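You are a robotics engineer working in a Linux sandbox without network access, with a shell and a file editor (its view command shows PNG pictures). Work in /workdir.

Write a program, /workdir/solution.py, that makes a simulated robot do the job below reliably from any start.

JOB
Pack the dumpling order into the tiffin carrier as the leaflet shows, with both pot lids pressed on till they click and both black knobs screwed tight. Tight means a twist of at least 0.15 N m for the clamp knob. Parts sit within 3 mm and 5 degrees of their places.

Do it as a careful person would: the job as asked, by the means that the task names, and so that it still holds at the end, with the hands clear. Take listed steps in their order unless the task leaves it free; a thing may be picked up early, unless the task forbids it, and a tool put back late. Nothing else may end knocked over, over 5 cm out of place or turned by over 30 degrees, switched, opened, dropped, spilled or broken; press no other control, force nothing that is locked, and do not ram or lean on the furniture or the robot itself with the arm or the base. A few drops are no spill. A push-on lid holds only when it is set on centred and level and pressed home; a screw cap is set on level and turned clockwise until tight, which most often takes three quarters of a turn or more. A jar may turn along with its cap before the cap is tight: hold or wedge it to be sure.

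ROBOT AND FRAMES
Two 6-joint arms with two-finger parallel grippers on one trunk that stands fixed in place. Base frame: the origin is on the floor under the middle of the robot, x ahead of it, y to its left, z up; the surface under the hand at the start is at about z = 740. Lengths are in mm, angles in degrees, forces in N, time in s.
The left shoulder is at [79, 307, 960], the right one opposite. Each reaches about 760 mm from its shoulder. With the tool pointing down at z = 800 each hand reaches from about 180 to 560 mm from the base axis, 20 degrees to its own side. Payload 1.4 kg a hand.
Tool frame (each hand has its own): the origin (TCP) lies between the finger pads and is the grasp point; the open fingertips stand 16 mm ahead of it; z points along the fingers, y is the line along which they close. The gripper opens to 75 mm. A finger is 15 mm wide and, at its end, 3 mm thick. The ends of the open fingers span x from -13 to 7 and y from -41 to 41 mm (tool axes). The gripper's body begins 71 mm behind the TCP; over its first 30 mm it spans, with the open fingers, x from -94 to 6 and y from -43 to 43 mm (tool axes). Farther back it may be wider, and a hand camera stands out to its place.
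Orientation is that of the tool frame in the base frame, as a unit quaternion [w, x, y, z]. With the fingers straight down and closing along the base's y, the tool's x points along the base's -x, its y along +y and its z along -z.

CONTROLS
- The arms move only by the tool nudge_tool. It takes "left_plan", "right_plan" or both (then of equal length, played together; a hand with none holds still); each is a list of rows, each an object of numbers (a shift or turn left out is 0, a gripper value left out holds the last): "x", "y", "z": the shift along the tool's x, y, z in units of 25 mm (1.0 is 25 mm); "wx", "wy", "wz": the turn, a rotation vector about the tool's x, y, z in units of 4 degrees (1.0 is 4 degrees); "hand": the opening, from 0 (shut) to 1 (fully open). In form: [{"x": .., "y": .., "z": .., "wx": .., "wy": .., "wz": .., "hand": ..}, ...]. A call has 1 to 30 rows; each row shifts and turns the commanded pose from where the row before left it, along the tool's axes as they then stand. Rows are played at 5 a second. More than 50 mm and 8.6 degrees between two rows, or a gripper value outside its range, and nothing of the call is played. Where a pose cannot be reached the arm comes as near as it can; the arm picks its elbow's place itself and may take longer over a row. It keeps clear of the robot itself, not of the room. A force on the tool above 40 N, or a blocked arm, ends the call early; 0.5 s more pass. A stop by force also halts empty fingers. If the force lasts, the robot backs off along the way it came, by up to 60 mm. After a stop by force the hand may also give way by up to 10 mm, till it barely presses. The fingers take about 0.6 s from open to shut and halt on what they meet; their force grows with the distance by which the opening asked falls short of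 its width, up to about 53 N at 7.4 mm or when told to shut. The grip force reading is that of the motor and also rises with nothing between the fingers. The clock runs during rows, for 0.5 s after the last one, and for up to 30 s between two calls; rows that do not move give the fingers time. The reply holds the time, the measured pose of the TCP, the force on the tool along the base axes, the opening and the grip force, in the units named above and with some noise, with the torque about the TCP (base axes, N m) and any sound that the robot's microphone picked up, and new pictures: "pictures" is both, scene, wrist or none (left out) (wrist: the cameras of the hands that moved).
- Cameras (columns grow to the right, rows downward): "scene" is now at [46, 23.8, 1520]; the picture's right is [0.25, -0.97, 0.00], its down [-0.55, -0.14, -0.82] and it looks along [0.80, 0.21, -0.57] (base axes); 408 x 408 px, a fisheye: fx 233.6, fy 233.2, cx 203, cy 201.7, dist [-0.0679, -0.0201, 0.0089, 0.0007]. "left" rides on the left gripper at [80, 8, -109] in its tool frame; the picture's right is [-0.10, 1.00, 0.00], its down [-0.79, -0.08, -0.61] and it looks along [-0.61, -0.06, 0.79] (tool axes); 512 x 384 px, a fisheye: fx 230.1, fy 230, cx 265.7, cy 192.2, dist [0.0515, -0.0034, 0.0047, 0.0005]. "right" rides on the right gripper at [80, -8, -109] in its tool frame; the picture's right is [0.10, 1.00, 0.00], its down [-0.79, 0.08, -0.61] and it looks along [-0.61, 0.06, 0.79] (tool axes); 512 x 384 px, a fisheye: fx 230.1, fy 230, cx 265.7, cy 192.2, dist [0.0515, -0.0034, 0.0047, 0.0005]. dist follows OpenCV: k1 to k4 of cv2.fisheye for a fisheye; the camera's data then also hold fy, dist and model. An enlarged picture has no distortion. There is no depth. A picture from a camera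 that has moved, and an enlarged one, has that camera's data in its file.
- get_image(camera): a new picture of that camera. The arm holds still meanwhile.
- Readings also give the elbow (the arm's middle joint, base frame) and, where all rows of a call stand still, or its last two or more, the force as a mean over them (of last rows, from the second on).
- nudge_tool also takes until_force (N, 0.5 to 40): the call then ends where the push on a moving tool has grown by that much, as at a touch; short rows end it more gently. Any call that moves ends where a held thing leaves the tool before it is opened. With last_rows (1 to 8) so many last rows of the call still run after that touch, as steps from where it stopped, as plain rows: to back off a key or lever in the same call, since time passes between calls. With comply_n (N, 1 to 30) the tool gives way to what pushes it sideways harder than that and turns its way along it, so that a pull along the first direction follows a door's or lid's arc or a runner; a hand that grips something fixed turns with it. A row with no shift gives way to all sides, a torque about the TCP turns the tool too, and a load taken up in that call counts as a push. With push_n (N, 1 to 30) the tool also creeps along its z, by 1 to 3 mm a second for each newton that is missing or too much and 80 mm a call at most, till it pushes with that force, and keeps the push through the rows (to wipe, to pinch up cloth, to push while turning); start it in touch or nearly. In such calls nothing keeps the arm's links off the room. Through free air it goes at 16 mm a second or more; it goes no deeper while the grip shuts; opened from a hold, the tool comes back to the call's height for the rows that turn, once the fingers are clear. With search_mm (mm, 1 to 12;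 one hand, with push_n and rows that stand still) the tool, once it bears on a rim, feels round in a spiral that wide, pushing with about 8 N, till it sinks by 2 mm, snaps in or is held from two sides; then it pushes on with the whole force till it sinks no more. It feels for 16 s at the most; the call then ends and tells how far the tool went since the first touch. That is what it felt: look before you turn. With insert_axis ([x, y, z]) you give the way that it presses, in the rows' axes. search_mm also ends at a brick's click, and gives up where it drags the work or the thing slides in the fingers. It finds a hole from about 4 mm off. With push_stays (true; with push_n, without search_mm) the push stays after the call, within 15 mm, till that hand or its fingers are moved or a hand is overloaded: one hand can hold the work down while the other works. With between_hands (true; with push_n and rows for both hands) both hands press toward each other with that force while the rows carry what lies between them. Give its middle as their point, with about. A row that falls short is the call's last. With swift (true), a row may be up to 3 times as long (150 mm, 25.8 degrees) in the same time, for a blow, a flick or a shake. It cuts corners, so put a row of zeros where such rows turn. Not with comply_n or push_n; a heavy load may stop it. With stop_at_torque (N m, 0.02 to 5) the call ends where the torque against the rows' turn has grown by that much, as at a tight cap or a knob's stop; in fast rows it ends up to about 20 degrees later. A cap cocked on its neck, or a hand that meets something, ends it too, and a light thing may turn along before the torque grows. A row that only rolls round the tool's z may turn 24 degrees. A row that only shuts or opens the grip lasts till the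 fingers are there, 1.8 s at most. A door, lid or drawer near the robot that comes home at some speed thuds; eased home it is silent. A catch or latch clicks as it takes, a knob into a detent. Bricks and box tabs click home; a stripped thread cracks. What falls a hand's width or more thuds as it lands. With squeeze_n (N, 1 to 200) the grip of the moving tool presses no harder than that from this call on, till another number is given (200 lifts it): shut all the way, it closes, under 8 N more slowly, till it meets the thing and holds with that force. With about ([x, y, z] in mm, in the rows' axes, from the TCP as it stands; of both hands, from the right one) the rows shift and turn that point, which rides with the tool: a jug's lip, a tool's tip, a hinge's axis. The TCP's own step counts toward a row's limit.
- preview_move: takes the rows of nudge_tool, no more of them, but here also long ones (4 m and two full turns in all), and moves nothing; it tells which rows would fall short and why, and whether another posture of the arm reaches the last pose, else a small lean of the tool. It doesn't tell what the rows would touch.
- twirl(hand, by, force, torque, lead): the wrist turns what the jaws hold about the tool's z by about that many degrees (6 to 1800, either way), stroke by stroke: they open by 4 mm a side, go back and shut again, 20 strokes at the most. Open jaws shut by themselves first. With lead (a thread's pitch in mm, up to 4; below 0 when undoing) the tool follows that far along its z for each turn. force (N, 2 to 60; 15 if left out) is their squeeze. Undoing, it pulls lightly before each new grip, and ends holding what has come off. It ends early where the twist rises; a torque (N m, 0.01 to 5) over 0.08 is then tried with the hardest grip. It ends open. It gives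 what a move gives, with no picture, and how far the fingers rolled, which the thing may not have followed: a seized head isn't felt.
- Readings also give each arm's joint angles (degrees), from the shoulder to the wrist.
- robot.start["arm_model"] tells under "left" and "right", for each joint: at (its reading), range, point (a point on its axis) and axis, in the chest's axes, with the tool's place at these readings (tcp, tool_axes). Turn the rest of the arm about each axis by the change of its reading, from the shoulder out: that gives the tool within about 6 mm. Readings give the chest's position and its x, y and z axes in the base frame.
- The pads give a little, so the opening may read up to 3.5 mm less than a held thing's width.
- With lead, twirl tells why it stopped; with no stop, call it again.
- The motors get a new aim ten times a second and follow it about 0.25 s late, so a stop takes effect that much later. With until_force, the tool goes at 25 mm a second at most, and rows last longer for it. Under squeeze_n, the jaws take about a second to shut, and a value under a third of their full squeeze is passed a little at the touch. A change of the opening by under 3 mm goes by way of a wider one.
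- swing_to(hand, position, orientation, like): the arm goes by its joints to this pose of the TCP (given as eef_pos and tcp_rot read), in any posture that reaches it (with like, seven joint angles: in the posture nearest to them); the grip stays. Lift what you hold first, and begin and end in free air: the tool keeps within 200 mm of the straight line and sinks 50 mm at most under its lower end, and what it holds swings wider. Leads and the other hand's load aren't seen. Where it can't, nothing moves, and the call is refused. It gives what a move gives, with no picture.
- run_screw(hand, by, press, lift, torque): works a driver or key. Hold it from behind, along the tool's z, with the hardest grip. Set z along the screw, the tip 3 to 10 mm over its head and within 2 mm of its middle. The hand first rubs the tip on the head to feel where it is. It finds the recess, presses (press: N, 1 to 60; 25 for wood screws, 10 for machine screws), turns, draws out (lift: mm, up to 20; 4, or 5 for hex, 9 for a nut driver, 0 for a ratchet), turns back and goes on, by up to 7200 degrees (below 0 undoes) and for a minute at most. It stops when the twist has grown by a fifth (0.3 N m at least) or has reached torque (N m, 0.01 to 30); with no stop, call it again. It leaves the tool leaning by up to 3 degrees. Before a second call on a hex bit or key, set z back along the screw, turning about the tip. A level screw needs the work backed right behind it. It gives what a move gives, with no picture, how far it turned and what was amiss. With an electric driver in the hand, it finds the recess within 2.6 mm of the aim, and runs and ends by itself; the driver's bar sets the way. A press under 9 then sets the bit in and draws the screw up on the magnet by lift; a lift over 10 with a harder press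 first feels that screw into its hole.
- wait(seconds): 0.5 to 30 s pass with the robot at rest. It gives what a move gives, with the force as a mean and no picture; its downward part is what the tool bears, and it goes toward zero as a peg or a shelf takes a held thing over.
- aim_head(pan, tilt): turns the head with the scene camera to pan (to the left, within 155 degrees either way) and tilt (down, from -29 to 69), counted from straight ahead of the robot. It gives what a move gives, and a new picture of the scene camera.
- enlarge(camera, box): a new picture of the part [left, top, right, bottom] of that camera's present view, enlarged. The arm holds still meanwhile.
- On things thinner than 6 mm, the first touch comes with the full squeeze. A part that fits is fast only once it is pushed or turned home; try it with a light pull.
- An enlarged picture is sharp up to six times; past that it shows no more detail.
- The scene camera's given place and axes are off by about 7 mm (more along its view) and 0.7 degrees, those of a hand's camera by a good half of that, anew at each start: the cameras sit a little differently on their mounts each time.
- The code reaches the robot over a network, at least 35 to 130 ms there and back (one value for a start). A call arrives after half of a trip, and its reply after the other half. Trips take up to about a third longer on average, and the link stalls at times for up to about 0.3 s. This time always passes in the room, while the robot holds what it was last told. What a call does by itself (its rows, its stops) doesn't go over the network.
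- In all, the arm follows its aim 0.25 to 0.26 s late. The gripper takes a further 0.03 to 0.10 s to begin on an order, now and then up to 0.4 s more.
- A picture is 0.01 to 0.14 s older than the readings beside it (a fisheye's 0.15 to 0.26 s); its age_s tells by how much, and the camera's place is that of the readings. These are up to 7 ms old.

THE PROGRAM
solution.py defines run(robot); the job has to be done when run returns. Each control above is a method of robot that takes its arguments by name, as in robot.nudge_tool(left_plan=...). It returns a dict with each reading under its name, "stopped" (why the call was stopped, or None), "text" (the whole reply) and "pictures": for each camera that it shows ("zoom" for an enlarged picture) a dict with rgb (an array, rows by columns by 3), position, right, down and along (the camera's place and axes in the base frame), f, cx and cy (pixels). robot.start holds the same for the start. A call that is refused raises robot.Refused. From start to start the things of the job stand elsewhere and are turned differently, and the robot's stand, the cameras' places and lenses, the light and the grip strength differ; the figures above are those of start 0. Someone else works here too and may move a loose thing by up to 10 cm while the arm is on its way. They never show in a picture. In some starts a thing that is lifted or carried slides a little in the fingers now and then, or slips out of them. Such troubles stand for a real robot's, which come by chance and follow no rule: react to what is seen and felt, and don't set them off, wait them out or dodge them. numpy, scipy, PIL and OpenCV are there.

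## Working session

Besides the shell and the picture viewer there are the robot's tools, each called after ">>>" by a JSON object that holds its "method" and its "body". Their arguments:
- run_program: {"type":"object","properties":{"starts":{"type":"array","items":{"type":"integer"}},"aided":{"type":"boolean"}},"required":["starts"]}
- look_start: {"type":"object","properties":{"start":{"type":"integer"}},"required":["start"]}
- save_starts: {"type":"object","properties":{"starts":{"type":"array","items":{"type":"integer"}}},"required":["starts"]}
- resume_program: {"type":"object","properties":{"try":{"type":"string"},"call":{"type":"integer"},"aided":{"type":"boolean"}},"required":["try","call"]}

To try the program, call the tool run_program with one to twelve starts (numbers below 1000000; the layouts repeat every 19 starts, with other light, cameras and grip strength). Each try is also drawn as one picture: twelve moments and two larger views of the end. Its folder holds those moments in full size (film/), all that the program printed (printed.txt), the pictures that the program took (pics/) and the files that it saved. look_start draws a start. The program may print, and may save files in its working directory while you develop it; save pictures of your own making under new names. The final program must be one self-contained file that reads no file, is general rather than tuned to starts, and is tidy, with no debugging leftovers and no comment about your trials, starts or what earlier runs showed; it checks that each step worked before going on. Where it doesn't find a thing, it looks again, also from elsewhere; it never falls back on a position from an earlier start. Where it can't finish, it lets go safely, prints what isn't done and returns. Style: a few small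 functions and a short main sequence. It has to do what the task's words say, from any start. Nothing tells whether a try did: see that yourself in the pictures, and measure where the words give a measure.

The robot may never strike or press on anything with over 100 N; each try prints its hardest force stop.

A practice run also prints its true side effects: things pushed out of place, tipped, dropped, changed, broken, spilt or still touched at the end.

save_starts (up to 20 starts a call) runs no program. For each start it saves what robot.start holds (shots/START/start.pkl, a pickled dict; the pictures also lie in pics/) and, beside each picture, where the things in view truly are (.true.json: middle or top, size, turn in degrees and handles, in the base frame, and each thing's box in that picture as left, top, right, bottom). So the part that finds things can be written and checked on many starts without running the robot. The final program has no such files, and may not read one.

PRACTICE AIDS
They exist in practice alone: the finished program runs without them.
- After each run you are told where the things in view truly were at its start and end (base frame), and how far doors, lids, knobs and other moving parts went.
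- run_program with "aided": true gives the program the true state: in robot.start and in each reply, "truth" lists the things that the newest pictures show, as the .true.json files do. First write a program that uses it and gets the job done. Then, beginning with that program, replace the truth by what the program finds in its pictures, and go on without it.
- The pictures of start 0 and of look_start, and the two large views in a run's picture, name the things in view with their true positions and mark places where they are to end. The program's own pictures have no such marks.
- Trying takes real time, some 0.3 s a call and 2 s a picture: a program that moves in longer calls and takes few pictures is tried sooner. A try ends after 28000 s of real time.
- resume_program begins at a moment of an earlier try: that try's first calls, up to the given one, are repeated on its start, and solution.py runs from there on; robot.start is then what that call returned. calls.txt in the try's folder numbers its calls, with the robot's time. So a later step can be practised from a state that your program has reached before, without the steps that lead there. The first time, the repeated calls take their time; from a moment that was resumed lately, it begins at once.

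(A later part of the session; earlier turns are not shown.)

```bash
cd /workdir; cat src/h*
```

```text
# ---------------------------------------------------------------- picking up and setting down

# For each kind: the squeeze, and the width of what lies between the fingers.
GRIPS = {"parcel": (2.5, 23.5), "pot": (25, 38), "dish": (25, 35), "lid": (30, 45), "knob": (40, 25.7),
         "cover": (50, 23), "handle": (50, 14.4), "tipped parcel": (2.5, 14.5)}
TIN_GRIP = (200, 2.8)
GIVE = 2.8                  # fingers that stop so far short of a parcel's width hold it and can't crush it
SNUG, TIGHT = 0.2, 0.3      # a knob's twist (N m); tight leaves room for the error of the reading
THREAD_TURNS = 6            # about so many turns, of 1 mm each, bring a knob down
ROOM = Thing("room", np.eye(4))


def park(world, arm):
    if abs(arm.target - PARKED).max() > 5:
        arm.follow(route(world, arm, PARKED, arm.width))


def travel(world, arm, goal, opening=None):
    arm.follow(route(world, arm, arm.aim(goal), opening or arm.width), opening)


def use(world, arm):
    """Gets the other arm out of this one's way."""
    for other in world.arms:
        if other is not arm:
            park(world, other)
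    if world.busy is not arm:
        arm.reset()
    world.busy = arm


def back_off(world, arm, thing):
    arm.go(backed(arm.hand.T, way_out(world, arm, arm.hand.T, arm.width, thing) or 56), 9)


def see(world, arm, thing, shift):
    """Looks at a thing that may be off by about shift: along the rod that it is on, any way if aloft, else flat."""
    freedom = level(shift, shift * 30 / thing.shape.size * bool(thing.shape.period))
    if thing.parent and thing.parent.kind == "frame":
        freedom = np.array([0, 0, shift, 0, 0, 0])
    elif is_aloft(thing) and thing.shape.big:
        freedom = shift * np.array([1, 1, 1, 1, .5, .5])
    share, seen = world.look(arm, {thing: freedom}, reach=max(6, 1.6 * shift))[thing]
    expect(share > (.25 if thing.parent else .4) and seen > 8, "the %s is not where it was" % thing.kind)


def reach_for(world, arm, thing, tool, opening, doubt=4.0):
    """Brings the open fingers round the thing, to the pose tool in its frame; the thing may be off by doubt."""
    back = way_out(world, arm, thing.T @ tool, opening, thing)
    expect(back, "no room for the hand at the %s" % thing.kind)
    travel(world, arm, backed(thing.T @ tool, back), opening)
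    see(world, arm, thing, doubt)
    arm.arrive(backed(thing.T @ tool, 26), 1.5)
    see(world, arm, thing, .4 * doubt)
    arm.go(thing.T @ tool, 7)
    if 1.4 < arm.miss(thing.T @ tool) < 7:
        arm.trim(.6)
        arm.arrive(thing.T @ tool, 1.4, tries=3)
    expect(arm.miss(thing.T @ tool) < 4, "the hand can't get to the %s" % thing.kind)


def is_gripped(arm, thing):
    return arm.width > max(GRIPS.get(thing.kind, TIN_GRIP)[1] - 5, 1.2) and arm.squeeze > .8


def shut_on(arm, thing):
    """Shuts the fingers; on a parcel only part way, and anew from farther out if they hardly press."""
    force, width = GRIPS.get(thing.kind, TIN_GRIP)
    if "parcel" not in thing.kind:
        return arm.grip(0, force)
    for _ in range(2):
        if arm.width < width + 3 and arm.squeeze < 1.2:
            arm.grip(width + 7, force)
        if arm.width > width + 3:
            arm.grip(width - GIVE, force, rest=4)


def take_hold(arm, thing, pick, hold):
    """Shuts the fingers on the thing, which from then on rides with them (see Grasp)."""
    tool, width = thing.T @ pick, GRIPS.get(thing.kind, TIN_GRIP)[1]
    shut_on(arm, thing)
    expect(is_gripped(arm, thing) and arm.width < width + 4, "the fingers missed the %s" % thing.kind)
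    plumb = pose(R=rot(0, np.degrees(np.arctan2(-hold[2, 0], -hold[2, 2])), 0))
    arm.pads.local = pose(apply(inv(arm.hand.T), tool[:3, 3]) * (1, 0, 1)) @ plumb
    arm.held, arm.origin = thing, (tool, thing.at[2])
    thing.parent, thing.local = arm.pads, inv(hold @ plumb)
    if thing.kind == "parcel":
        thing.shape = parcel_shape(arm.width + .5)


def pick_up(world, arm, thing, grasp):
    use(world, arm)
    world.upright.discard(thing)
    reach_for(world, arm, thing, grasp.pick, grasp.opening)
    tool = thing.T @ grasp.pick
    up = way_out(world, arm, tool, grasp.opening, thing, load_of(thing, grasp.hold)) or 40
    take_hold(arm, thing, grasp.pick, grasp.hold)
    arm.go(shifted(tool, up * UP), 10)
    arm.trim()
    check_held(world, arm, 3, .8)


def check_held(world, arm, across=.25, down=1.5, close=()):
    """Measures how the thing lies in the fingers; it may have moved so far across and down."""
    thing = arm.held
    expect(is_gripped(arm, thing), "the %s has slipped out" % thing.kind)
    shares = world.look(arm, {arm.pads: slide(thing, across, down)}, close, 3 + 1.7 * max(across, down))
    share, seen = shares[thing]
    expect(share > .35 or seen < 8, "the %s has shifted in the fingers" % thing.kind)
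    return shares


def holding_at(arm, T):
    """The tool's pose at which what it holds is at T."""
    return T @ inv(arm.held.T) @ arm.hand.T


def clearance_over(world, arm, T, least=-2.0):
    """How far above T the held thing is in the open; None if the hand can't lift it there."""
    tool = holding_at(arm, T)
    return way_out(world, arm, tool, release_width(arm.held), arm.held, load_of(arm.held, inv(T) @ tool), least)


def easiest_seat(world, arm, holder, options):
    """Of poses in the holder's frame, each with a cost, the easiest for the thing as it lies in the hand."""
    poses, costs = map(np.array, zip(*options))
    costs = costs + strain(arm, holding_at(arm, holder.T @ poses))
    for least, k in itertools.product((NEAR, 0, -2), costs.argsort()[:min(80, np.isfinite(costs).sum())]):
        if clearance_over(world, arm, holder.T @ poses[k], least):
            return poses[k]
    raise Setback("no room to set the %s down" % arm.held.kind)


def bring(world, arm, goal):
    """Carries the held thing to the open air over its goal."""
    travel(world, arm, holding_at(arm, shifted(goal, (clearance_over(world, arm, goal) or 60) * UP)))


def align(world, arm, holder, seat, height, tolerance, close=False):
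    """Holds the thing over its seat (a pose in the holder's frame), by eye."""
    thing = arm.held
    ends = [(x, 0, 0) for x in (-1, 1)] * np.array(thing.shape.corners[:, 0].max() * .9 * bool(thing.shape.period))
    for k in range(5):
        spots = [(apply(thing.T, end + (0, 0, 12)), 70) for end in np.unique(ends, axis=0)] if close and k else ()
        shares = check_held(world, arm, close=spots)
        carrier = {part: shares[part] for part in world.stack()}
        expect(agreement(carrier) > .25 or not k and sum(seen for _, seen in carrier.values()) < 60,
               "the carrier is not where it was")
        tool, spots = holding_at(arm, shifted(holder.T @ seat, height * UP)), apply(inv(arm.hand.T) @ thing.T, ends)
        if k and arm.miss(tool, spots) < tolerance + .2 * (k - 1):
            return
        arm.arrive(tool, .9 * tolerance, spots)


def let_go(world, arm, holder, seat):
    """Opens the fingers and draws them back; should they meet something as they open, it tries a little higher."""
    thing = arm.held
    for _ in range(3):
        if arm.grip(release_width(thing)) > release_width(thing) - 2:
            break
        shut_on(arm, thing)
        arm.go(shifted(arm.true(arm.target), 2.5 * UP))
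    arm.held, arm.bias, thing.shape = None, arm.bias * .3, SHAPES[thing.kind]
    thing.parent, thing.local = None if holder is ROOM else holder, flat(*seat[:3, 3], yaw_of(seat))
    back_off(world, arm, thing)


def leave_at(world, arm, spot):
    bring(world, arm, spot)
    check_held(world, arm)
    arm.arrive(holding_at(arm, shifted(spot, 10 * UP)), 2)
    arm.go(holding_at(arm, spot), 4)
    let_go(world, arm, ROOM, spot)


def set_down(world, arm, spot):
    """Sets the held thing on the table."""
    thing = arm.held
    leave_at(world, arm, spot)
    thing.local[2, 3] = TABLE
    see(world, arm, thing, 2.5)
    if thing.kind == "parcel":
        world.upright.add(thing)


def hover(world, arms, thing):
    """Takes one of the hands to where its camera looks straight down on the thing, if one gets there."""
    poses = np.array([pose(thing.at, attitude(yaw, pitch)) @ pose((-55, 0, -back))
                      for yaw in range(0, 360, 15) for pitch in (0, -10, -20) for back in (70, 90)])
    costs = np.array([np.maximum(10 - arm.room(poses), 0) + norm(arm.joints(poses) - arm.q, axis=1) / 20 for arm in arms])
    for a, k in zip(*np.unravel_index(costs.argsort(None), costs.shape)):
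        arm = arms[a]
        if arm.room(poses[k]) > 0 and clearance(world, arm, arm.joints(poses[[k]]), arm.width, None) > WIDE:
            use(world, arm)
            travel(world, arm, poses[k])
            return arm


def look_down(world, arm, thing, place):
    """Measures from straight above how far a thing lies off its place in its tin; 5 degrees count as 3 mm."""
    hover(world, [arm], thing)
    freedom = level(2.5, 3 * bool(thing.shape.period))
    share, seen = world.look(arm, {thing: freedom}, [(thing.at + 15 * UP, 120)])[thing]
    expect(share > .25 and seen > 8, "the %s is not in its place" % thing.kind)
    error = gap(place, thing.local)
    return max(norm(error[:2]), .6 * abs(error[5]))


def set_over(world, arm, thing, hold, target):
    """Grips a thing that lies off its place in a tin and sets it over, lifting it only just."""
    width = release_width(thing)
    hold = shifted(hold, max(5.5 - apply(hold, box((-7, 7), (-width / 2, width / 2), [16]))[:, 2].min(), 0) * UP)
    with contextlib.suppress(Setback):
        reach_for(world, arm, thing, hold, width + 3, doubt=0)
        shut_on(arm, thing)
        goal = thing.parent.T @ target @ hold @ pose(apply(inv(thing.T @ hold), arm.hand.at) * (1, 0, 1))
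        arm.arrive(goal, .9, ((-20, 0, 0), (20, 0, 0)))
        thing.local = target
    arm.grip(width)
    arm.bias = arm.bias * .3
    back_off(world, arm, thing)


def set_in(world, arm, tin, seat):
    """Sets the held thing into its bay or ring, and sets it over while it is seen off its place."""
    thing, place = arm.held, flat(*seat[:3, 3], yaw_of(seat))
    bring(world, arm, tin.T @ seat)
    align(world, arm, tin, seat, 10, 1.1)
    arm.go(holding_at(arm, shifted(tin.T @ seat, -UP)), 4)
    hold = inv(flat(*thing.at[:2], tin.at[2] + place[2, 3], yaw_of(thing.T))) @ arm.hand.T
    let_go(world, arm, tin, place)
    off, target = look_down(world, arm, thing, place), place
    for enough in np.linspace(2, 2.7, 8):
        if enough < off < 7:
            set_over(world, arm, thing, hold, target)
            off = look_down(world, arm, thing, place)
            target = shifted(target, np.clip(gap(thing.local, place)[:3], -3, 3) * .4)
    expect(off < 7, "the %s is off its place" % thing.kind)
    if off > 3:
        print("Not quite done: a %s lies %.1f mm off its place in the %s" % (thing.kind, off, tin.kind))


def cap(world, arm, tin, seat):
    """Sets the held lid on its pot; unless it clicks at once, the shut fingers press it home."""
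    lid, arm.clicked = arm.held, False
    pot = min(world.of_kind("pot"), key=lambda pot: norm(pot.at - apply(tin.T, seat[:3, 3])))
    bring(world, arm, tin.T @ seat)
    world.look(arm, {pot: level(.4, 0)})
    seat = flat(*pot.local[:2, 3], seat[2, 3], yaw_of(seat))
    align(world, arm, tin, seat, 12, 1, close=True)
    arm.go(holding_at(arm, shifted(tin.T @ seat, -3 * UP)), 3)
    let_go(world, arm, tin, seat)
    if not arm.clicked:
        arm, grasp = stand_over(world, lid)
        arm.clicked, top = False, backed(pose((0, 0, 10), grasp.hold[:3, :3]), 16)
        reach_for(world, arm, lid, backed(top, 5), 0)
        for depth in (9, 16, 24):
            if not arm.clicked:
                arm.go(backed(lid.T @ top, -depth), 4)
        arm.go(backed(lid.T @ top, 60), 9)
    expect(arm.clicked, "the lid doesn't click")


def stand_over(world, thing):
    """The arm and the upright grasp with which to work on a thing where it is."""
    way = find_way(world, thing, [(thing.T, 0)], upright=True)
    expect(way, "no hand gets at the %s" % thing.kind)
    use(world, way.arm)
    return way.arm, way.grasp


def is_home(world, arm, thing):
    """Whether a thing on the rods has gone all the way down."""
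    seat, spots = thing.local, thing.shape.corners * (1, 1, 0)
    close = [(apply(thing.T, (0, 0, 10)), max(2.4 * thing.shape.size, 80))]
    freedom = np.array([.7, .7, 3, 2, 2, .5] if thing.shape.big else [.3, .3, 3, 0, 0, 0])
    share, _ = world.look(arm, {thing: freedom}, close)[thing]
    proud, thing.local = (apply(thing.local, spots)[:, 2] - seat[2, 3]).max(), seat
    return share > .4 and proud < 5


def feel_down(arm, tool):
    """Goes down to the pose; where something holds the hand up, it feels round in small circles, twisting a little."""
    arm.go(tool, 2.5)
    high = arm.hand.at[2] - tool[2, 3]
    if high > 5:
        arm.follow([arm.aim(shifted(tool, rot(0, 0, angle) @ (3, 0, high - 4), 1.5 * np.sin(np.radians(1.5 * angle)) * UP))
                    for angle in range(0, 721, 30)])
        arm.go(tool, 2.5)


def thread(world, arm, frame, seat):
    """Lowers the held thing's eyes over the rods, down to its seat. After a miss it aims a little nearer or farther."""
    thing = arm.held
    eyes = np.array([(x, 0, EYE_TOP - 3 if "tin" in thing.kind else 0) for x in ((-ROD, ROD) if thing.shape.big else [0])])
    above, depth = ROD_TOP - eyes[0, 2] - seat[2, 3], 10 if thing.shape.big else 15
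    bring(world, arm, frame.T @ seat)
    for shift in (0, 1.3, -2.6, 1.3, 2.6, -5.2, 2.6):
        arm.pads.local = arm.pads.local @ pose((shift, 0, 0))
        align(world, arm, frame, seat, above + 4.5, 1.2 if thing.shape.big else .9, close=True)
        feel_down(arm, holding_at(arm, shifted(frame.T @ seat, (above - depth) * UP)))
        check_held(world, arm, down=3, close=[(p, 70) for p in apply(thing.T, eyes)])
        at = apply(inv(frame.T) @ thing.T, eyes)
        if at[:, 2].max() < ROD_TOP - depth + 5.5 and norm(abs(at[:, :2]) - (ROD, 0), axis=1).max() < 4:
            break
        arm.go(shifted(arm.hand.T, 14 * UP), 5)
    else:
        raise Setback("the %s won't go onto the rods" % thing.kind)
    for height in [*np.arange(above - 50, 10, -45), 6] if above > 25 else ():
        arm.go(holding_at(arm, shifted(frame.T @ seat, height * UP)), 5)
        check_held(world, arm)
    arm.go(holding_at(arm, shifted(frame.T @ seat, -2.5 * UP)), 4)
    let_go(world, arm, frame, seat)
    if not is_home(world, arm, thing):
        thing.attach(None)
        raise Setback("the %s hasn't gone down the rods" % thing.kind)


def turn_knob(world, arm, knob, poses):
    """Gives the knob one stroke, step by step from where it resists, and goes back. Returns whether it is tight."""
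    arm.grip(0)
    expect(is_gripped(arm, knob), "the fingers missed the knob")
    resists = knob in world.snug or play({arm: [arm.aim(T) for T in poses[2::2]]}, stop_at_torque=SNUG)
    done = likeness(poses, arm.hand.T).argmax()
    while resists and arm.twist < TIGHT and done + 1 < len(poses):
        done += 1
        arm.follow([arm.aim(poses[done])])
    tight = arm.twist >= TIGHT and arm.miss(poses[done]) < 5
    world.turns[knob] += done * STEP / 360
    if resists and world.turns[knob] > THREAD_TURNS - 1.5:
        world.snug.add(knob)
    arm.grip(KNOB_OPENING)
    arm.follow([arm.aim(T) for T in poses[:done + 1:2][::-1]])
    return tight


def screw(world, knob, turns):
    """Turns a knob down its rod till it is tight or has had so many turns in all. Returns whether it is tight."""
    arm, stroke = find_stroke(world, knob)
    use(world, arm)
    reach_for(world, arm, knob, stroke[0], KNOB_OPENING, doubt=1.5)
    while not (tight := turn_knob(world, arm, knob, knob.T @ stroke)) and world.turns[knob] < turns:
        see(world, arm, knob, .4)
        knob.local[2, 3] = KNOB_SEAT + max(THREAD_TURNS - 1 - world.turns[knob], 0)
        if arm.miss(knob.T @ stroke[0]) > 1.3:
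            arm.arrive(knob.T @ stroke[0], 1.3, tries=3)
    back_off(world, arm, knob)
    arm.reset()
    expect(world.turns[knob] > THREAD_TURNS - 2.5, "the knob binds before it is down")
    return tight


# ---------------------------------------------------------------- making room, and bringing things within reach

def put_aside(world, thing, spots):
    """Carries the thing to one of the spots (the first ones rather), if a hand can."""
    goals = [(T, k / 4) for k, spot in enumerate(spots) for T in alike(thing, spot)]
    way = goals and find_way(world, thing, goals)
    if way:
        pick_up(world, way.arm, thing, way.grasp)
        set_down(world, way.arm, easiest_seat(world, way.arm, ROOM, goals))
    return bool(way)


def clear_away(world, thing, reserved):
    return put_aside(world, thing, itertools.islice(free_spots(world, thing, reserved), 24))


def clear_front(world, thing):
    """Takes away something that lies in front of the thing, best to where the grown carrier won't shut it in."""
    frame, grown = world.stack()[0], copy.copy(world)
    grown.things = world.things + [Thing("red tin", frame.T @ flat(0, 0, PLATE + k * TIN_HEIGHT)) for k in range(3)]

    def stays_in_reach(other, spot):
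        with other.supposed(spot):
            return find_way(grown, other, [(spot, 0)], tries=20)

    front = thing.at + np.outer(np.arange(0, 130, 20), (-1, 0, 0)) + 10 * UP
    gaps = {other: other.distance(front).min() for other in world.things if not other.parent and other not in (thing, frame)}
    for careful, other in itertools.product((True, False), sorted((t for t in gaps if gaps[t] < 60), key=gaps.get)):
        spots = itertools.islice(free_spots(world, other, [Thing(other.kind, other.T)]), 40)
        if put_aside(world, other, (spot for spot in spots if not careful or stays_in_reach(other, spot))):
            return
    raise Setback("the %s is out of reach" % thing.kind)


def rake(world, thing, arm, tool, stroke):
    """Draws the thing toward the robot with the shut fingers, and finds it anew."""
    use(world, arm)
    hook = inv(thing.T) @ tool
    travel(world, arm, shifted(tool, 32 * UP), 0)
    see(world, arm, thing, 4)
    arm.arrive(shifted(thing.T @ hook, 18 * UP), 1.5)
    see(world, arm, thing, 1.5)
    arm.go(thing.T @ hook, 5)
    arm.go(shifted(thing.T @ hook, stroke), 7)
    thing.T = shifted(thing.T, stroke)
    arm.go(shifted(arm.hand.T, 40 * UP), 7)
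    park(world, arm)
    world.forget(thing)
    world.survey()


def bring_near(world, thing, goals):
    """For a thing that no hand carries to a goal in one go: sets it down half way, rakes it, or clears its front."""
    def leads_on(spot):
        with thing.supposed(spot):
            way = find_way(world, thing, goals, tries=40)
        return way and way.cost < 5

    if put_aside(world, thing, filter(leads_on, itertools.islice(free_spots(world, thing), 30))):
        return
    if way := "tin" not in thing.kind and find_rake(world, thing):
        return rake(world, thing, *way)
    clear_front(world, thing)


def topple(world, parcel):
    """Takes a parcel that lies on its side, and lets it go leaning so far that it falls onto its bottom."""
    goals = [(T @ pose((0, -6, 5), rot(-lean, 0, 0)), k / 8 + abs(lean - 42) / 10)
             for k, spot in enumerate(itertools.islice(free_spots(world, parcel), 24))
             for T in (spot, spot @ flat(0, 0, 0, 180)) for lean in (42, 32)]
    way = find_way(world, parcel, goals)
    if not way:
        return bring_near(world, parcel, goals)
    pick_up(world, way.arm, parcel, way.grasp)
    leave_at(world, way.arm, easiest_seat(world, way.arm, ROOM, goals))
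    parcel.T = flat(*apply(parcel.T, (0, 16, 0))[:2], TABLE, yaw_of(parcel.T))


def set_upright(world, parcel):
    """Looks at a parcel that may have tipped, from above if a hand gets there, and topples it if it has."""
    if arm := hover(world, world.arms, parcel):
        world.look(arm)
    world.tell_lie(parcel, [arm.snap(), arm.snap(parcel.at, 130)] if arm
                   else [enlarged(world.robot, "scene", world.whole, parcel.at, 200)])
    if parcel.kind == "parcel":
        world.upright.add(parcel)
    else:
        topple(world, parcel)


def check_way(world, frame, path):
    """Something may have been moved into the frame's way meanwhile; two false alarms are the most that count."""
    top = TopView([enlarged(world.robot, "scene", world.whole, path[len(path) // 2][:3, 3], 460)], world.bounds)
    near = [thing for thing in world.things if thing is not frame and plate_gap(path, thing) < 110]
    cameras = np.array([arm.camera.at - top.eye for arm in world.arms])      # their black housings look like knobs
    for kind in {thing.kind for thing in near}:
        near += [thing for thing in top.find(kind, 1, world.hiders())
                 if norm(np.cross(cameras, unit(thing.at - top.eye)), axis=1).min() > 50]
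    if world.alarms < 2 and any(plate_gap(path, thing) < min(4, plate_gap(path[:1], thing) - 8) for thing in near):
        world.alarms += 1
        raise Setback("something lies in the frame's way")


def draw_frame(world, frame, path):
    """Draws the frame along the path with a hand on each rod."""
    holds = {arm: rod_grasp(world, arm, frame, path) for arm in world.arms}
    for arm, hold in holds.items():
        reach_for(world, arm, frame, hold, 30)
    check_way(world, frame, path)
    for arm in holds:
        arm.grip(0)
        expect(3 < arm.width < 8, "the fingers missed a rod")
    play({arm: [arm.aim(shifted(T @ hold, 6 * UP)) for T in path[:1] + path] for arm, hold in holds.items()})
    for arm in holds:
        arm.trim()
    play({arm: [arm.aim(shifted(path[-1] @ hold, z * UP)) for z in (6, 6, 3, 0, -3)] for arm, hold in holds.items()})
    shift = np.mean([arm.hand.at - (path[-1] @ hold)[:3, 3] for arm, hold in holds.items()], 0)
    frame.T = shifted(path[-1], shift * (1, 1, 0))
    for arm in holds:
        arm.grip(30)
        arm.bias = arm.bias * 0
    for arm in holds:
        back_off(world, arm, frame)
        see(world, arm, frame, 6)


def fetch_frame(world):
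    frame = world.of_kind("frame")[0]
    path, blockers = plan_station(world, frame)
    reserved = [Thing("frame", T) for T in [*path[::2], *shifted(path[-1], box((-20, 20), (-20, 20), [0]))]]
    while blockers:
        moved = next((thing for thing in blockers if clear_away(world, thing, reserved)), None)
        expect(moved, "the frame's way can't be cleared")
        blockers.remove(moved)
    draw_frame(world, frame, path)
```

```bash
cd /workdir; cat src/i*
```

```text
# ---------------------------------------------------------------- the job

# A step brings a thing of a kind to x and z in the frame of its holder; one with no way to place it turns a knob.
Step = collections.namedtuple("Step", "place kind holder x z")
LEAFLET = [Step(thread, "blue tin", "frame", 0, PLATE),
           *(Step(set_in, "parcel", "blue tin", x, TIN_FLOOR) for x in BAYS),
           Step(thread, "yellow tin", "frame", 0, PLATE + TIN_HEIGHT),
           *(Step(set_in, "parcel", "yellow tin", x, TIN_FLOOR) for x in BAYS),
           Step(thread, "red tin", "frame", 0, PLATE + 2 * TIN_HEIGHT),
           Step(set_in, "dish", "red tin", 0, TIN_FLOOR),
           *(Step(set_in, "pot", "red tin", x, TIN_FLOOR) for x in RINGS),
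           *(Step(cap, "lid", "red tin", x, LID_SEAT) for x in RINGS),
           Step(thread, "cover", "frame", 0, PLATE + 3 * TIN_HEIGHT),
           Step(thread, "handle", "frame", 0, KNOB_SEAT - STRAP),
           *(Step(thread, "knob", "frame", x, THREAD_TOP) for x in (-ROD, ROD)),
           # One knob is run part way down first, or the other would lever the handle's far end up.
           # The knob that was tightened first is tried again at the end.
           *(Step(None, "knob", "frame", x, KNOB_SEAT + up) for x, up in ((ROD, 2), (-ROD, 0), (ROD, 0), (-ROD, -1)))]


def open_steps(world):
    return [step for step in LEAFLET if world.packed.get(step) not in world.things]


def pack(world, step):
    """Brings the easiest thing of the step's kind to its place; if none can be brought, one is got nearer."""
    holder, loose = world.of_kind(step.holder)[0], world.loose(step.kind)
    options = seats(loose[0], step.x, step.z)
    goals = [(holder.T @ T, cost) for T, cost in options]
    for thing in loose:
        if is_aloft(thing) and not thing.shape.big:     # it may lie aslant: the table levels it
            return expect(clear_away(world, thing, ()), "no hand gets at the stray %s" % thing.kind)
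    ways = {thing: way for thing in loose if (way := find_way(world, thing, goals))}
    if not ways:
        return bring_near(world, min(loose, key=lambda thing: thing.at[0]), goals)
    thing = min(ways, key=lambda thing: ways[thing].cost)
    arm = ways[thing].arm
    pick_up(world, arm, thing, ways[thing].grasp)
    step.place(world, arm, holder, easiest_seat(world, arm, holder, options))
    world.packed[step] = thing


def tighten(world, step):
    knob = min(world.of_kind("knob"), key=lambda knob: abs(knob.local[0, 3] - step.x))
    if step.z > KNOB_SEAT:
        screw(world, knob, THREAD_TURNS + KNOB_SEAT - step.z)
    else:
        expect(screw(world, knob, world.turns[knob] + THREAD_TURNS + 2), "the knob doesn't come tight")
    world.packed[step] = knob


def outlook(arm, x, y, z, pitch=0, roll=0):
    """A pose from which the hand's camera overlooks the table; y and roll count toward the arm's own side."""
    side = SIDES[arm.side]
    return pose((x, y * side, z), attitude(-8 * side, pitch) @ rot(0, 0, roll * side))


def get_ready(world):
    """Finds the parts, and learns where the hands and their cameras truly are."""
    play({arm: sweep(arm.q, PARKED, 5) for arm in world.arms})
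    world.survey()
    for arm in world.arms:
        world.find_fingertips(arm)
        arm.follow(sweep(arm.q, arm.aim(outlook(arm, 430, 220, 940)), 5))
        world.find_bearings(arm)
        for T in (outlook(arm, 560, 250, 920, pitch=30), outlook(arm, 480, 260, 900, roll=75)):
            travel(world, arm, T)
            world.look(arm, reach=10)
        park(world, arm)


def lay_down(world, arm):
    """Lifts the held thing clear and puts it on a free spot that the hand reaches, or back where it was taken."""
    thing, (tool, floor) = arm.held, arm.origin
    arm.go(shifted(arm.hand.T, (clearance_over(world, arm, thing.T) or 20) * UP), 6)
    world.look(arm, {arm.pads: slide(thing, 6, 6)}, reach=14)
    back = tool @ inv(arm.hand.T) @ thing.T
    goals = [(shifted(back, (floor - apply(back, thing.shape.corners)[:, 2].min()) * UP), 2 + tilt_of(back) + floor - TABLE)]
    for k, spot in enumerate(itertools.islice(free_spots(world, thing), 200)):
        goals += [(T, k / 20) for T in alike(thing, spot)[::1 if thing.shape.period else 3]]
    set_down(world, arm, easiest_seat(world, arm, ROOM, goals))


def withdraw(world, arm):
    """Ends whatever the hand was doing: it lays down what it still holds, opens and parks."""
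    if thing := arm.held:
        shut_on(arm, thing)
        if is_gripped(arm, thing):
            lay_down(world, arm)
        else:
            arm.held = None
            world.forget(thing)
    if abs(arm.target - PARKED).max() > 5:
        arm.grip(min(arm.width + 8, 75))
        if clearance(world, arm, arm.q[None], arm.width, None)[0] < WIDE:
            arm.go(backed(arm.hand.T, 40), 8)
        park(world, arm)
    arm.reset()


def find_missing(world):
    """Looks for what the scene camera didn't find with the hands' cameras."""
    for arm, (x, y) in itertools.product(world.arms, ((480, 120), (480, 380), (380, 200))):
        if world.missing():
            use(world, arm)
            travel(world, arm, outlook(arm, x, y, 960, pitch=15), 75)
            world.look(arm)
            world.seek(TopView([arm.snap()], world.bounds))
    expect(not world.missing(), "not found: %s" % ", ".join(world.missing()))


def clear_hands(world):
    for arm in world.arms:
        withdraw(world, arm)


def take_stock(world):
    clear_hands(world)
    world.survey()
    find_missing(world)


def frame_is_near(world):
    frame = world.of_kind("frame")[0]
    return (frame.at[0] < max(world.bounds[0] + 42, 430) + 20 and abs(frame.at[1]) < 50
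            and abs(wrap(yaw_of(frame.T) - 90, 180)) < 15)


def advance(world, step):
    for parcel in world.loose("parcel"):
        if parcel not in world.upright and parcel.at[2] < TABLE + 1:
            return set_upright(world, parcel)
    if not world.packed and not frame_is_near(world):
        fetch_frame(world)
    else:
        (pack if step.place else tighten)(world, step)


def attempt(action, world, *details):
    """Whether the action went through without a setback."""
    try:
        action(world, *details)
        return True
    except Exception as trouble:        # whatever went wrong, the next thing is to look again
        print("%s after %d steps: %s" % (type(trouble).__name__, len(world.packed), trouble))
        return False


def work(world):
    """Does the open steps in order, and takes stock after each setback. Returns when done or getting nowhere."""
    tries, sure = collections.Counter(), True
    while (steps := open_steps(world)) and tries[steps[0]] < 14:
        tries[steps[0]] += 1
        sure = (sure and not world.missing() or attempt(take_stock, world)) and attempt(advance, world, steps[0])


def run(robot):
    world = World(robot)
    if any(attempt(get_ready, world) for _ in range(3)):
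        work(world)
    if not any(attempt(clear_hands, world) for _ in range(3)):
        print("Not done: clearing the hands")
    for step in open_steps(world):
        print("Not done: %s the %s (%s)" % ("placing" if step.place else "screwing down", step.kind, step.holder))
```

```bash
cd /workdir; cat src/e*
```

```text
# ---------------------------------------------------------------- an arm

SIDES = {"left": 1, "right": -1}
# Base, shoulder, elbow, wrist pitch, wrist yaw and roll: each joint's place on the link before it, and its axis.
JOINTS = [((60, 0, 960), 2), ((20, 0, 0), 1), ((0, 0, 264), 1), ((245, 0, 60), 1), ((74, 0, 0), 2), ((0, 0, 0), 0)]
LIMITS = np.array([(-100, 100), (-85, 115), (26, 170), (-86, 86), (-84, 84), (-114, 114)])
SLACK = np.array([.15, .45, .35, .25, .28, .18])    # degrees by which a joint trails its aim
UPPER_ARM, FOREARM, FOREARM_BEND = 264.0, np.hypot(245, 60), np.degrees(np.arctan2(60, 245))
WRIST_TO_TOOL = pose((166.3, 0, -44), rot(0, 90, 0))
# How far the readings may err: each joint, the pose of the arm's foot and that of the tool.
DOUBT = np.diag(np.r_[.5, 1, .5, 4, 1.5, 2, 9, 9, 9, .7, .7, .7, 2, 2, 2, .4, .4, .4] ** 2)


class Setback(Exception):
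    """Something is not as expected: look again and start the step afresh."""


def expect(condition, trouble):
    if not condition:
        raise Setback(trouble)


def links(side, q):
    """The poses of the forearm, the wrist and the tool at the joint angles (any number of them)."""
    poses = [flat(0, 300 * SIDES[side], 0)]
    for (place, axis), angle in zip(JOINTS, np.moveaxis(q - (0, 0, 90, 0, 0, 0), -1, 0)):
        poses.append(poses[-1] @ pose(place, rot(np.multiply.outer(angle, np.eye(3)[axis]))))
    return poses[3], poses[4], poses[6] @ WRIST_TO_TOOL


def inverse(side, T):
    """The joint angles for tool poses (any number of them); the elbow is straight where they are too far."""
    W = T @ inv(WRIST_TO_TOOL)
    x, y, z = np.moveaxis(W[..., :3, 3] - (60, 300 * SIDES[side], 960), -1, 0)
    base = np.arctan2(y, x)
    c, s = np.cos(base)[..., None], np.sin(base)[..., None]
    ahead, aside = c * W[..., 0, :3] + s * W[..., 1, :3], c * W[..., 1, :3] - s * W[..., 0, :3]
    pitch = np.arctan2(-W[..., 2, 0], ahead[..., 0])
    r, z = np.hypot(x, y) - 20 - 74 * np.cos(pitch), z + 74 * np.sin(pitch)
    bend = np.arccos(np.clip((r * r + z * z - UPPER_ARM ** 2 - FOREARM ** 2) / (2 * UPPER_ARM * FOREARM), -1, 1))
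    shoulder = np.arctan2(r, z) - np.arctan2(FOREARM * np.sin(bend), UPPER_ARM + FOREARM * np.cos(bend))
    elbow = bend + np.radians(FOREARM_BEND)
    return np.degrees(np.stack([base, shoulder, elbow, pitch - shoulder - elbow + np.pi / 2,
                                np.arcsin(np.clip(aside[..., 0], -1, 1)), np.arctan2(-aside[..., 2], aside[..., 1])], -1))


def within_limits(q, spare=0.0):
    """The nearest joint angles inside the limits; a hand that is too far is drawn in at the same height and pitch."""
    q = q + np.maximum(LIMITS[2, 0] - spare - q[..., 2:3], 0) * (0, -.5, 1, -.5, 0, 0)
    return np.clip(q, LIMITS[:, 0] - spare, LIMITS[:, 1] + spare)


def between(A, B, step=30.0, turn=6.0):
    """Poses from A (left out) to B in a straight line."""
    d = gap(A, B)
    count = int(max(norm(d[:3]) / step, norm(d[3:]) / turn)) + 1
    return [shifted(A, d[:3] * k / count, d[3:] * k / count) for k in range(1, count + 1)]


def sweep(start, end, step):
    """Joint angles from start (left out) to end, all joints at once."""
    return np.linspace(start, end, int((abs(end - start) * (1, 1, .8, .7, .7, .5)).max() / step) + 2)[1:]


class Arm:
    """Moves a hand to true poses. How the readings err is learnt from the hand's camera."""

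    def __init__(self, robot, side):
        self.robot, self.side = robot, side
        self.errors, self.doubt = np.zeros(18), DOUBT
        self.rest = (np.zeros(6), np.zeros(3))      # what the last look left unexplained, and where
        self.parts = [Thing(kind, np.eye(4)) for kind in ("forearm", "wrist", "hand")]
        for part, shape in zip(self.parts, (FOREARM_SHAPE, WRIST_SHAPE, None)):
            part.shape, part.margin = shape, 1.5
        self.hand, self.clicked = self.parts[2], False
        self.held = self.origin = None              # what it holds, and where that lay
        self.pads = Thing("pads", np.eye(4))        # carries the held thing, and shifts as that slides
        self.take(robot.start)
        self.command, self.target = self.read, self.q
        self.sense, self.bias = np.ones(6), np.zeros(6)     # each joint's last direction, and its sag
        self.camera = Thing("camera", inv(self.read) @ camera_pose(robot.start["pictures"][side]))
        self.camera.parent = self.pads.parent = self.hand
        self.whole = View(robot.start["pictures"][side], self.camera)
        usual = pose((450, 250 * SIDES[side], 800), DOWN)
        self.learn(inverse(side, usual), usual, (5, 5, 5, 99, 99, 99))

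    def take(self, reply):
        w, x, y, z = reply[self.side + "_tcp_rot"]
        self.read = pose(reply[self.side + "_eef_pos"], Rotation.from_quat([x, y, z, w]).as_matrix())
        self.q, self.width = inverse(self.side, self.read), reply[self.side + "_gripper_width"]
        self.twist, self.squeeze = reply[self.side + "_torque"][2], reply[self.side + "_gripper_force"]
        self.hand.shape = hand_shape(round(self.width))
        self.clicked |= "snap" in str(reply.get("heard"))
        if reply.get("stopped"):
            self.target, self.command = self.q, self.read
        for part, T in zip(self.parts, (*self.model(self.q)[:2], self.true(self.q))):
            part.T = T

    def model(self, q, errors=None):
        """Where the forearm, the wrist and the tool are at these readings of the joints."""
        e = self.errors if errors is None else errors
        forearm, wrist, tool = (pose(e[6:9], rot(e[9:12])) @ T for T in links(self.side, q + e[:6]))
        return forearm, wrist, tool @ pose(e[12:15], rot(e[15:]))

    def joints(self, T):
        """The readings of the joints that the model gives for tool poses."""
        e = self.errors
        return inverse(self.side, inv(pose(e[6:9], rot(e[9:12]))) @ T @ inv(pose(e[12:15], rot(e[15:])))) - e[:6]

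    def room(self, T):
        """How many degrees the joints stay inside their limits at tool poses; below 0 is out of reach."""
        q = self.joints(T)
        q[..., 2] += min(self.errors[2], 0)
        return np.minimum(q - LIMITS[:, 0], LIMITS[:, 1] - q).min(-1)

    def leftover(self, T):
        return self.rest[0] * np.exp(-(norm(T[:3, 3] - self.rest[1]) / 150) ** 2)

    def true(self, q):
        T = self.model(q)[2]
        return shifted(T, *np.split(self.leftover(T), 2))

    def aim(self, T):
        """The readings for a tool pose; past the wrist's limit the hand tilts about its fingertips."""
        T = shifted(T, *np.split(-self.leftover(T), 2))
        for _ in range(4):
            q = self.joints(T)
            T = shifted(T, 0, rot(0, 0, q[0]) @ (0, .6 * min(LIMITS[3, 1] + 1 - q[3], 0), 0))
        return q

    def slopes(self, q):
        T = self.model(q)[2]
        return np.array([gap(T, self.model(q, self.errors + d)[2]) for d in np.eye(18) * .01]).T / .01

    def uncertainty(self):
        """How far the hand may be off (see fit); less where it has just looked."""
        J = np.kron(np.eye(2), self.hand.T[:3, :3].T) @ self.slopes(self.q)
        play = min(1 + norm(self.hand.at - self.rest[1]) / 100, 2.5)
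        return np.hypot(np.sqrt(np.diag(J @ self.doubt @ J.T)), play * np.repeat([1, .25], 3))

    def learn(self, q, T, noise=(1.5, 1.5, 1.5, .35, .35, .35)):
        """Takes in that at the readings q the hand is truly at T."""
        J, before = self.slopes(q), self.errors
        gain = self.doubt @ J.T @ inv(J @ self.doubt @ J.T + np.diag(np.square(noise)))
        for _ in range(3):
            self.errors = before + gain @ (gap(self.model(q)[2], T) + J @ (self.errors - before))
        self.doubt = self.doubt - gain @ J @ self.doubt + 1e-4 * DOUBT
        self.rest = (gap(self.model(q)[2], T), T[:3, 3].copy())

    def commands(self, path):
        """The poses to command for joint angles, each joint led by as much as its friction holds it back."""
        aims, far = [], self.target
        for q in path:
            self.sense = np.where((q - far) * self.sense < -.1, -self.sense, self.sense)
            far = np.where((q - far) * self.sense > 0, q, far)
            aims.append(q + self.sense * SLACK + self.bias)
        self.target = path[-1]
        return links(self.side, within_limits(np.array(aims), 1.5))[2]

    def follow(self, path, opening=None):
        play({self: path}, opening)

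    def go(self, goal, step=20.0):
        """Goes to the goal in a straight line."""
        self.follow([self.aim(T) for T in between(self.true(self.target), goal, step, step / 4)])
        expect(self.miss(goal) < 35, "the %s hand is blocked" % self.side)

    def trim(self, share=.85):
        """Makes up for how far the arm is off its aim."""
        bias = self.bias + share * (self.target - self.q)
        self.bias = bias / max(abs(bias).max() / 4, 1)

    def miss(self, goal, spots=((0, 0, 0),)):
        """How far the spots (tool frame) are from where the goal has them; height counts less."""
        return norm((apply(goal, spots) - apply(self.hand.T, spots)) * (1, 1, .55), axis=1).max()

    def arrive(self, goal, tolerance, spots=((0, 0, 0),), tries=4):
        """Comes down to the goal again and again, always the same way, till it is met."""
        wanted = self.aim(goal)
        back = self.aim(shifted(goal, 5 * UP)) - wanted
        back += np.where(abs(back) > .15, np.sign(back), -self.sense) * .25
        for k in range(tries):
            self.follow([*sweep(self.target, wanted + back, 2), *(wanted + back * share for share in (1, .5, 0))])
            if self.miss(goal, spots) < tolerance or k == tries - 1:
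                return
            self.trim(.5 if k else .85)

    def reset(self):
        """Sets the commanded pose anew, as after a stop it is only roughly known."""
        x, y, z, w = Rotation.from_matrix(self.command[:3, :3]).as_quat().tolist()
        with contextlib.suppress(self.robot.Refused):
            self.take(self.robot.swing_to(hand=self.side, position=self.command[:3, 3].tolist(), orientation=[w, x, y, z]))
        self.bias = np.zeros(6)

    def grip(self, opening, force=200, rest=1):
        self.take(self.robot.nudge_tool(**{self.side + "_plan": [{"hand": opening / 75}] + [{}] * rest}, squeeze_n=force))
        return self.width

    def snap(self, around=None, size=60):
        """A view of the hand's camera: all of it, or enlarged to size (mm) round a point."""
        if around is None:
            return View(self.robot.get_image(camera=self.side)["pictures"][self.side], self.camera)
        return enlarged(self.robot, self.side, self.whole, around, size)


def play(paths, opening=None, **stop):
    """Takes each arm through its joint angles and lets it come to rest. Returns whether the stop asked for ended it."""
    commands = {arm: arm.commands(path) for arm, path in paths.items()}
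    stages = [{arm: arm.command for arm in paths}]
    for goals in zip(*commands.values()):
        lines = [between(stages[-1][arm], goal, 48, 8.4) for arm, goal in zip(paths, goals)]
        stages += [{arm: line[min(k, len(line) - 1)] for arm, line in zip(paths, lines)}
                   for k in range(max(map(len, lines)))]
    stages += stages[-1:] * 2
    for first in range(0, len(stages) - 1, 30):
        poses = {arm: [stage[arm] for stage in stages[first:first + 31]] for arm in paths}
        plans = {arm.side + "_plan": [row(A, B, opening) for A, B in zip(line, line[1:])] for arm, line in poses.items()}
        reply = next(iter(paths)).robot.nudge_tool(**plans, **stop)
        for arm, line in poses.items():
            arm.command = line[-1]
            arm.take(reply)
        if reply["stopped"]:
            expect(stop and "torque" in reply["stopped"], reply["stopped"])
            return True
    return False


def row(A, B, opening):
    step = inv(A) @ B
    values = dict(zip(("x", "y", "z", "wx", "wy", "wz"), np.r_[step[:3, 3] / 25, rotvec(step) / 4].round(5).tolist()))
    return values if opening is None else {**values, "hand": opening / 75}


def enlarged(robot, name, whole, around, size):
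    middle, half = whole.pixels(around), whole.f[0] * size / 2 / norm(around - whole.camera.at)
    half = min(max(half, whole.size[0] / 12), whole.size[1] / 2 - 1)
    middle = np.clip(middle, half, whole.size - half)
    area = [int(v) for v in (*(middle - half), *(middle + half))]
    return View(robot.enlarge(camera=name, box=area)["pictures"]["zoom"], whole.camera)
```

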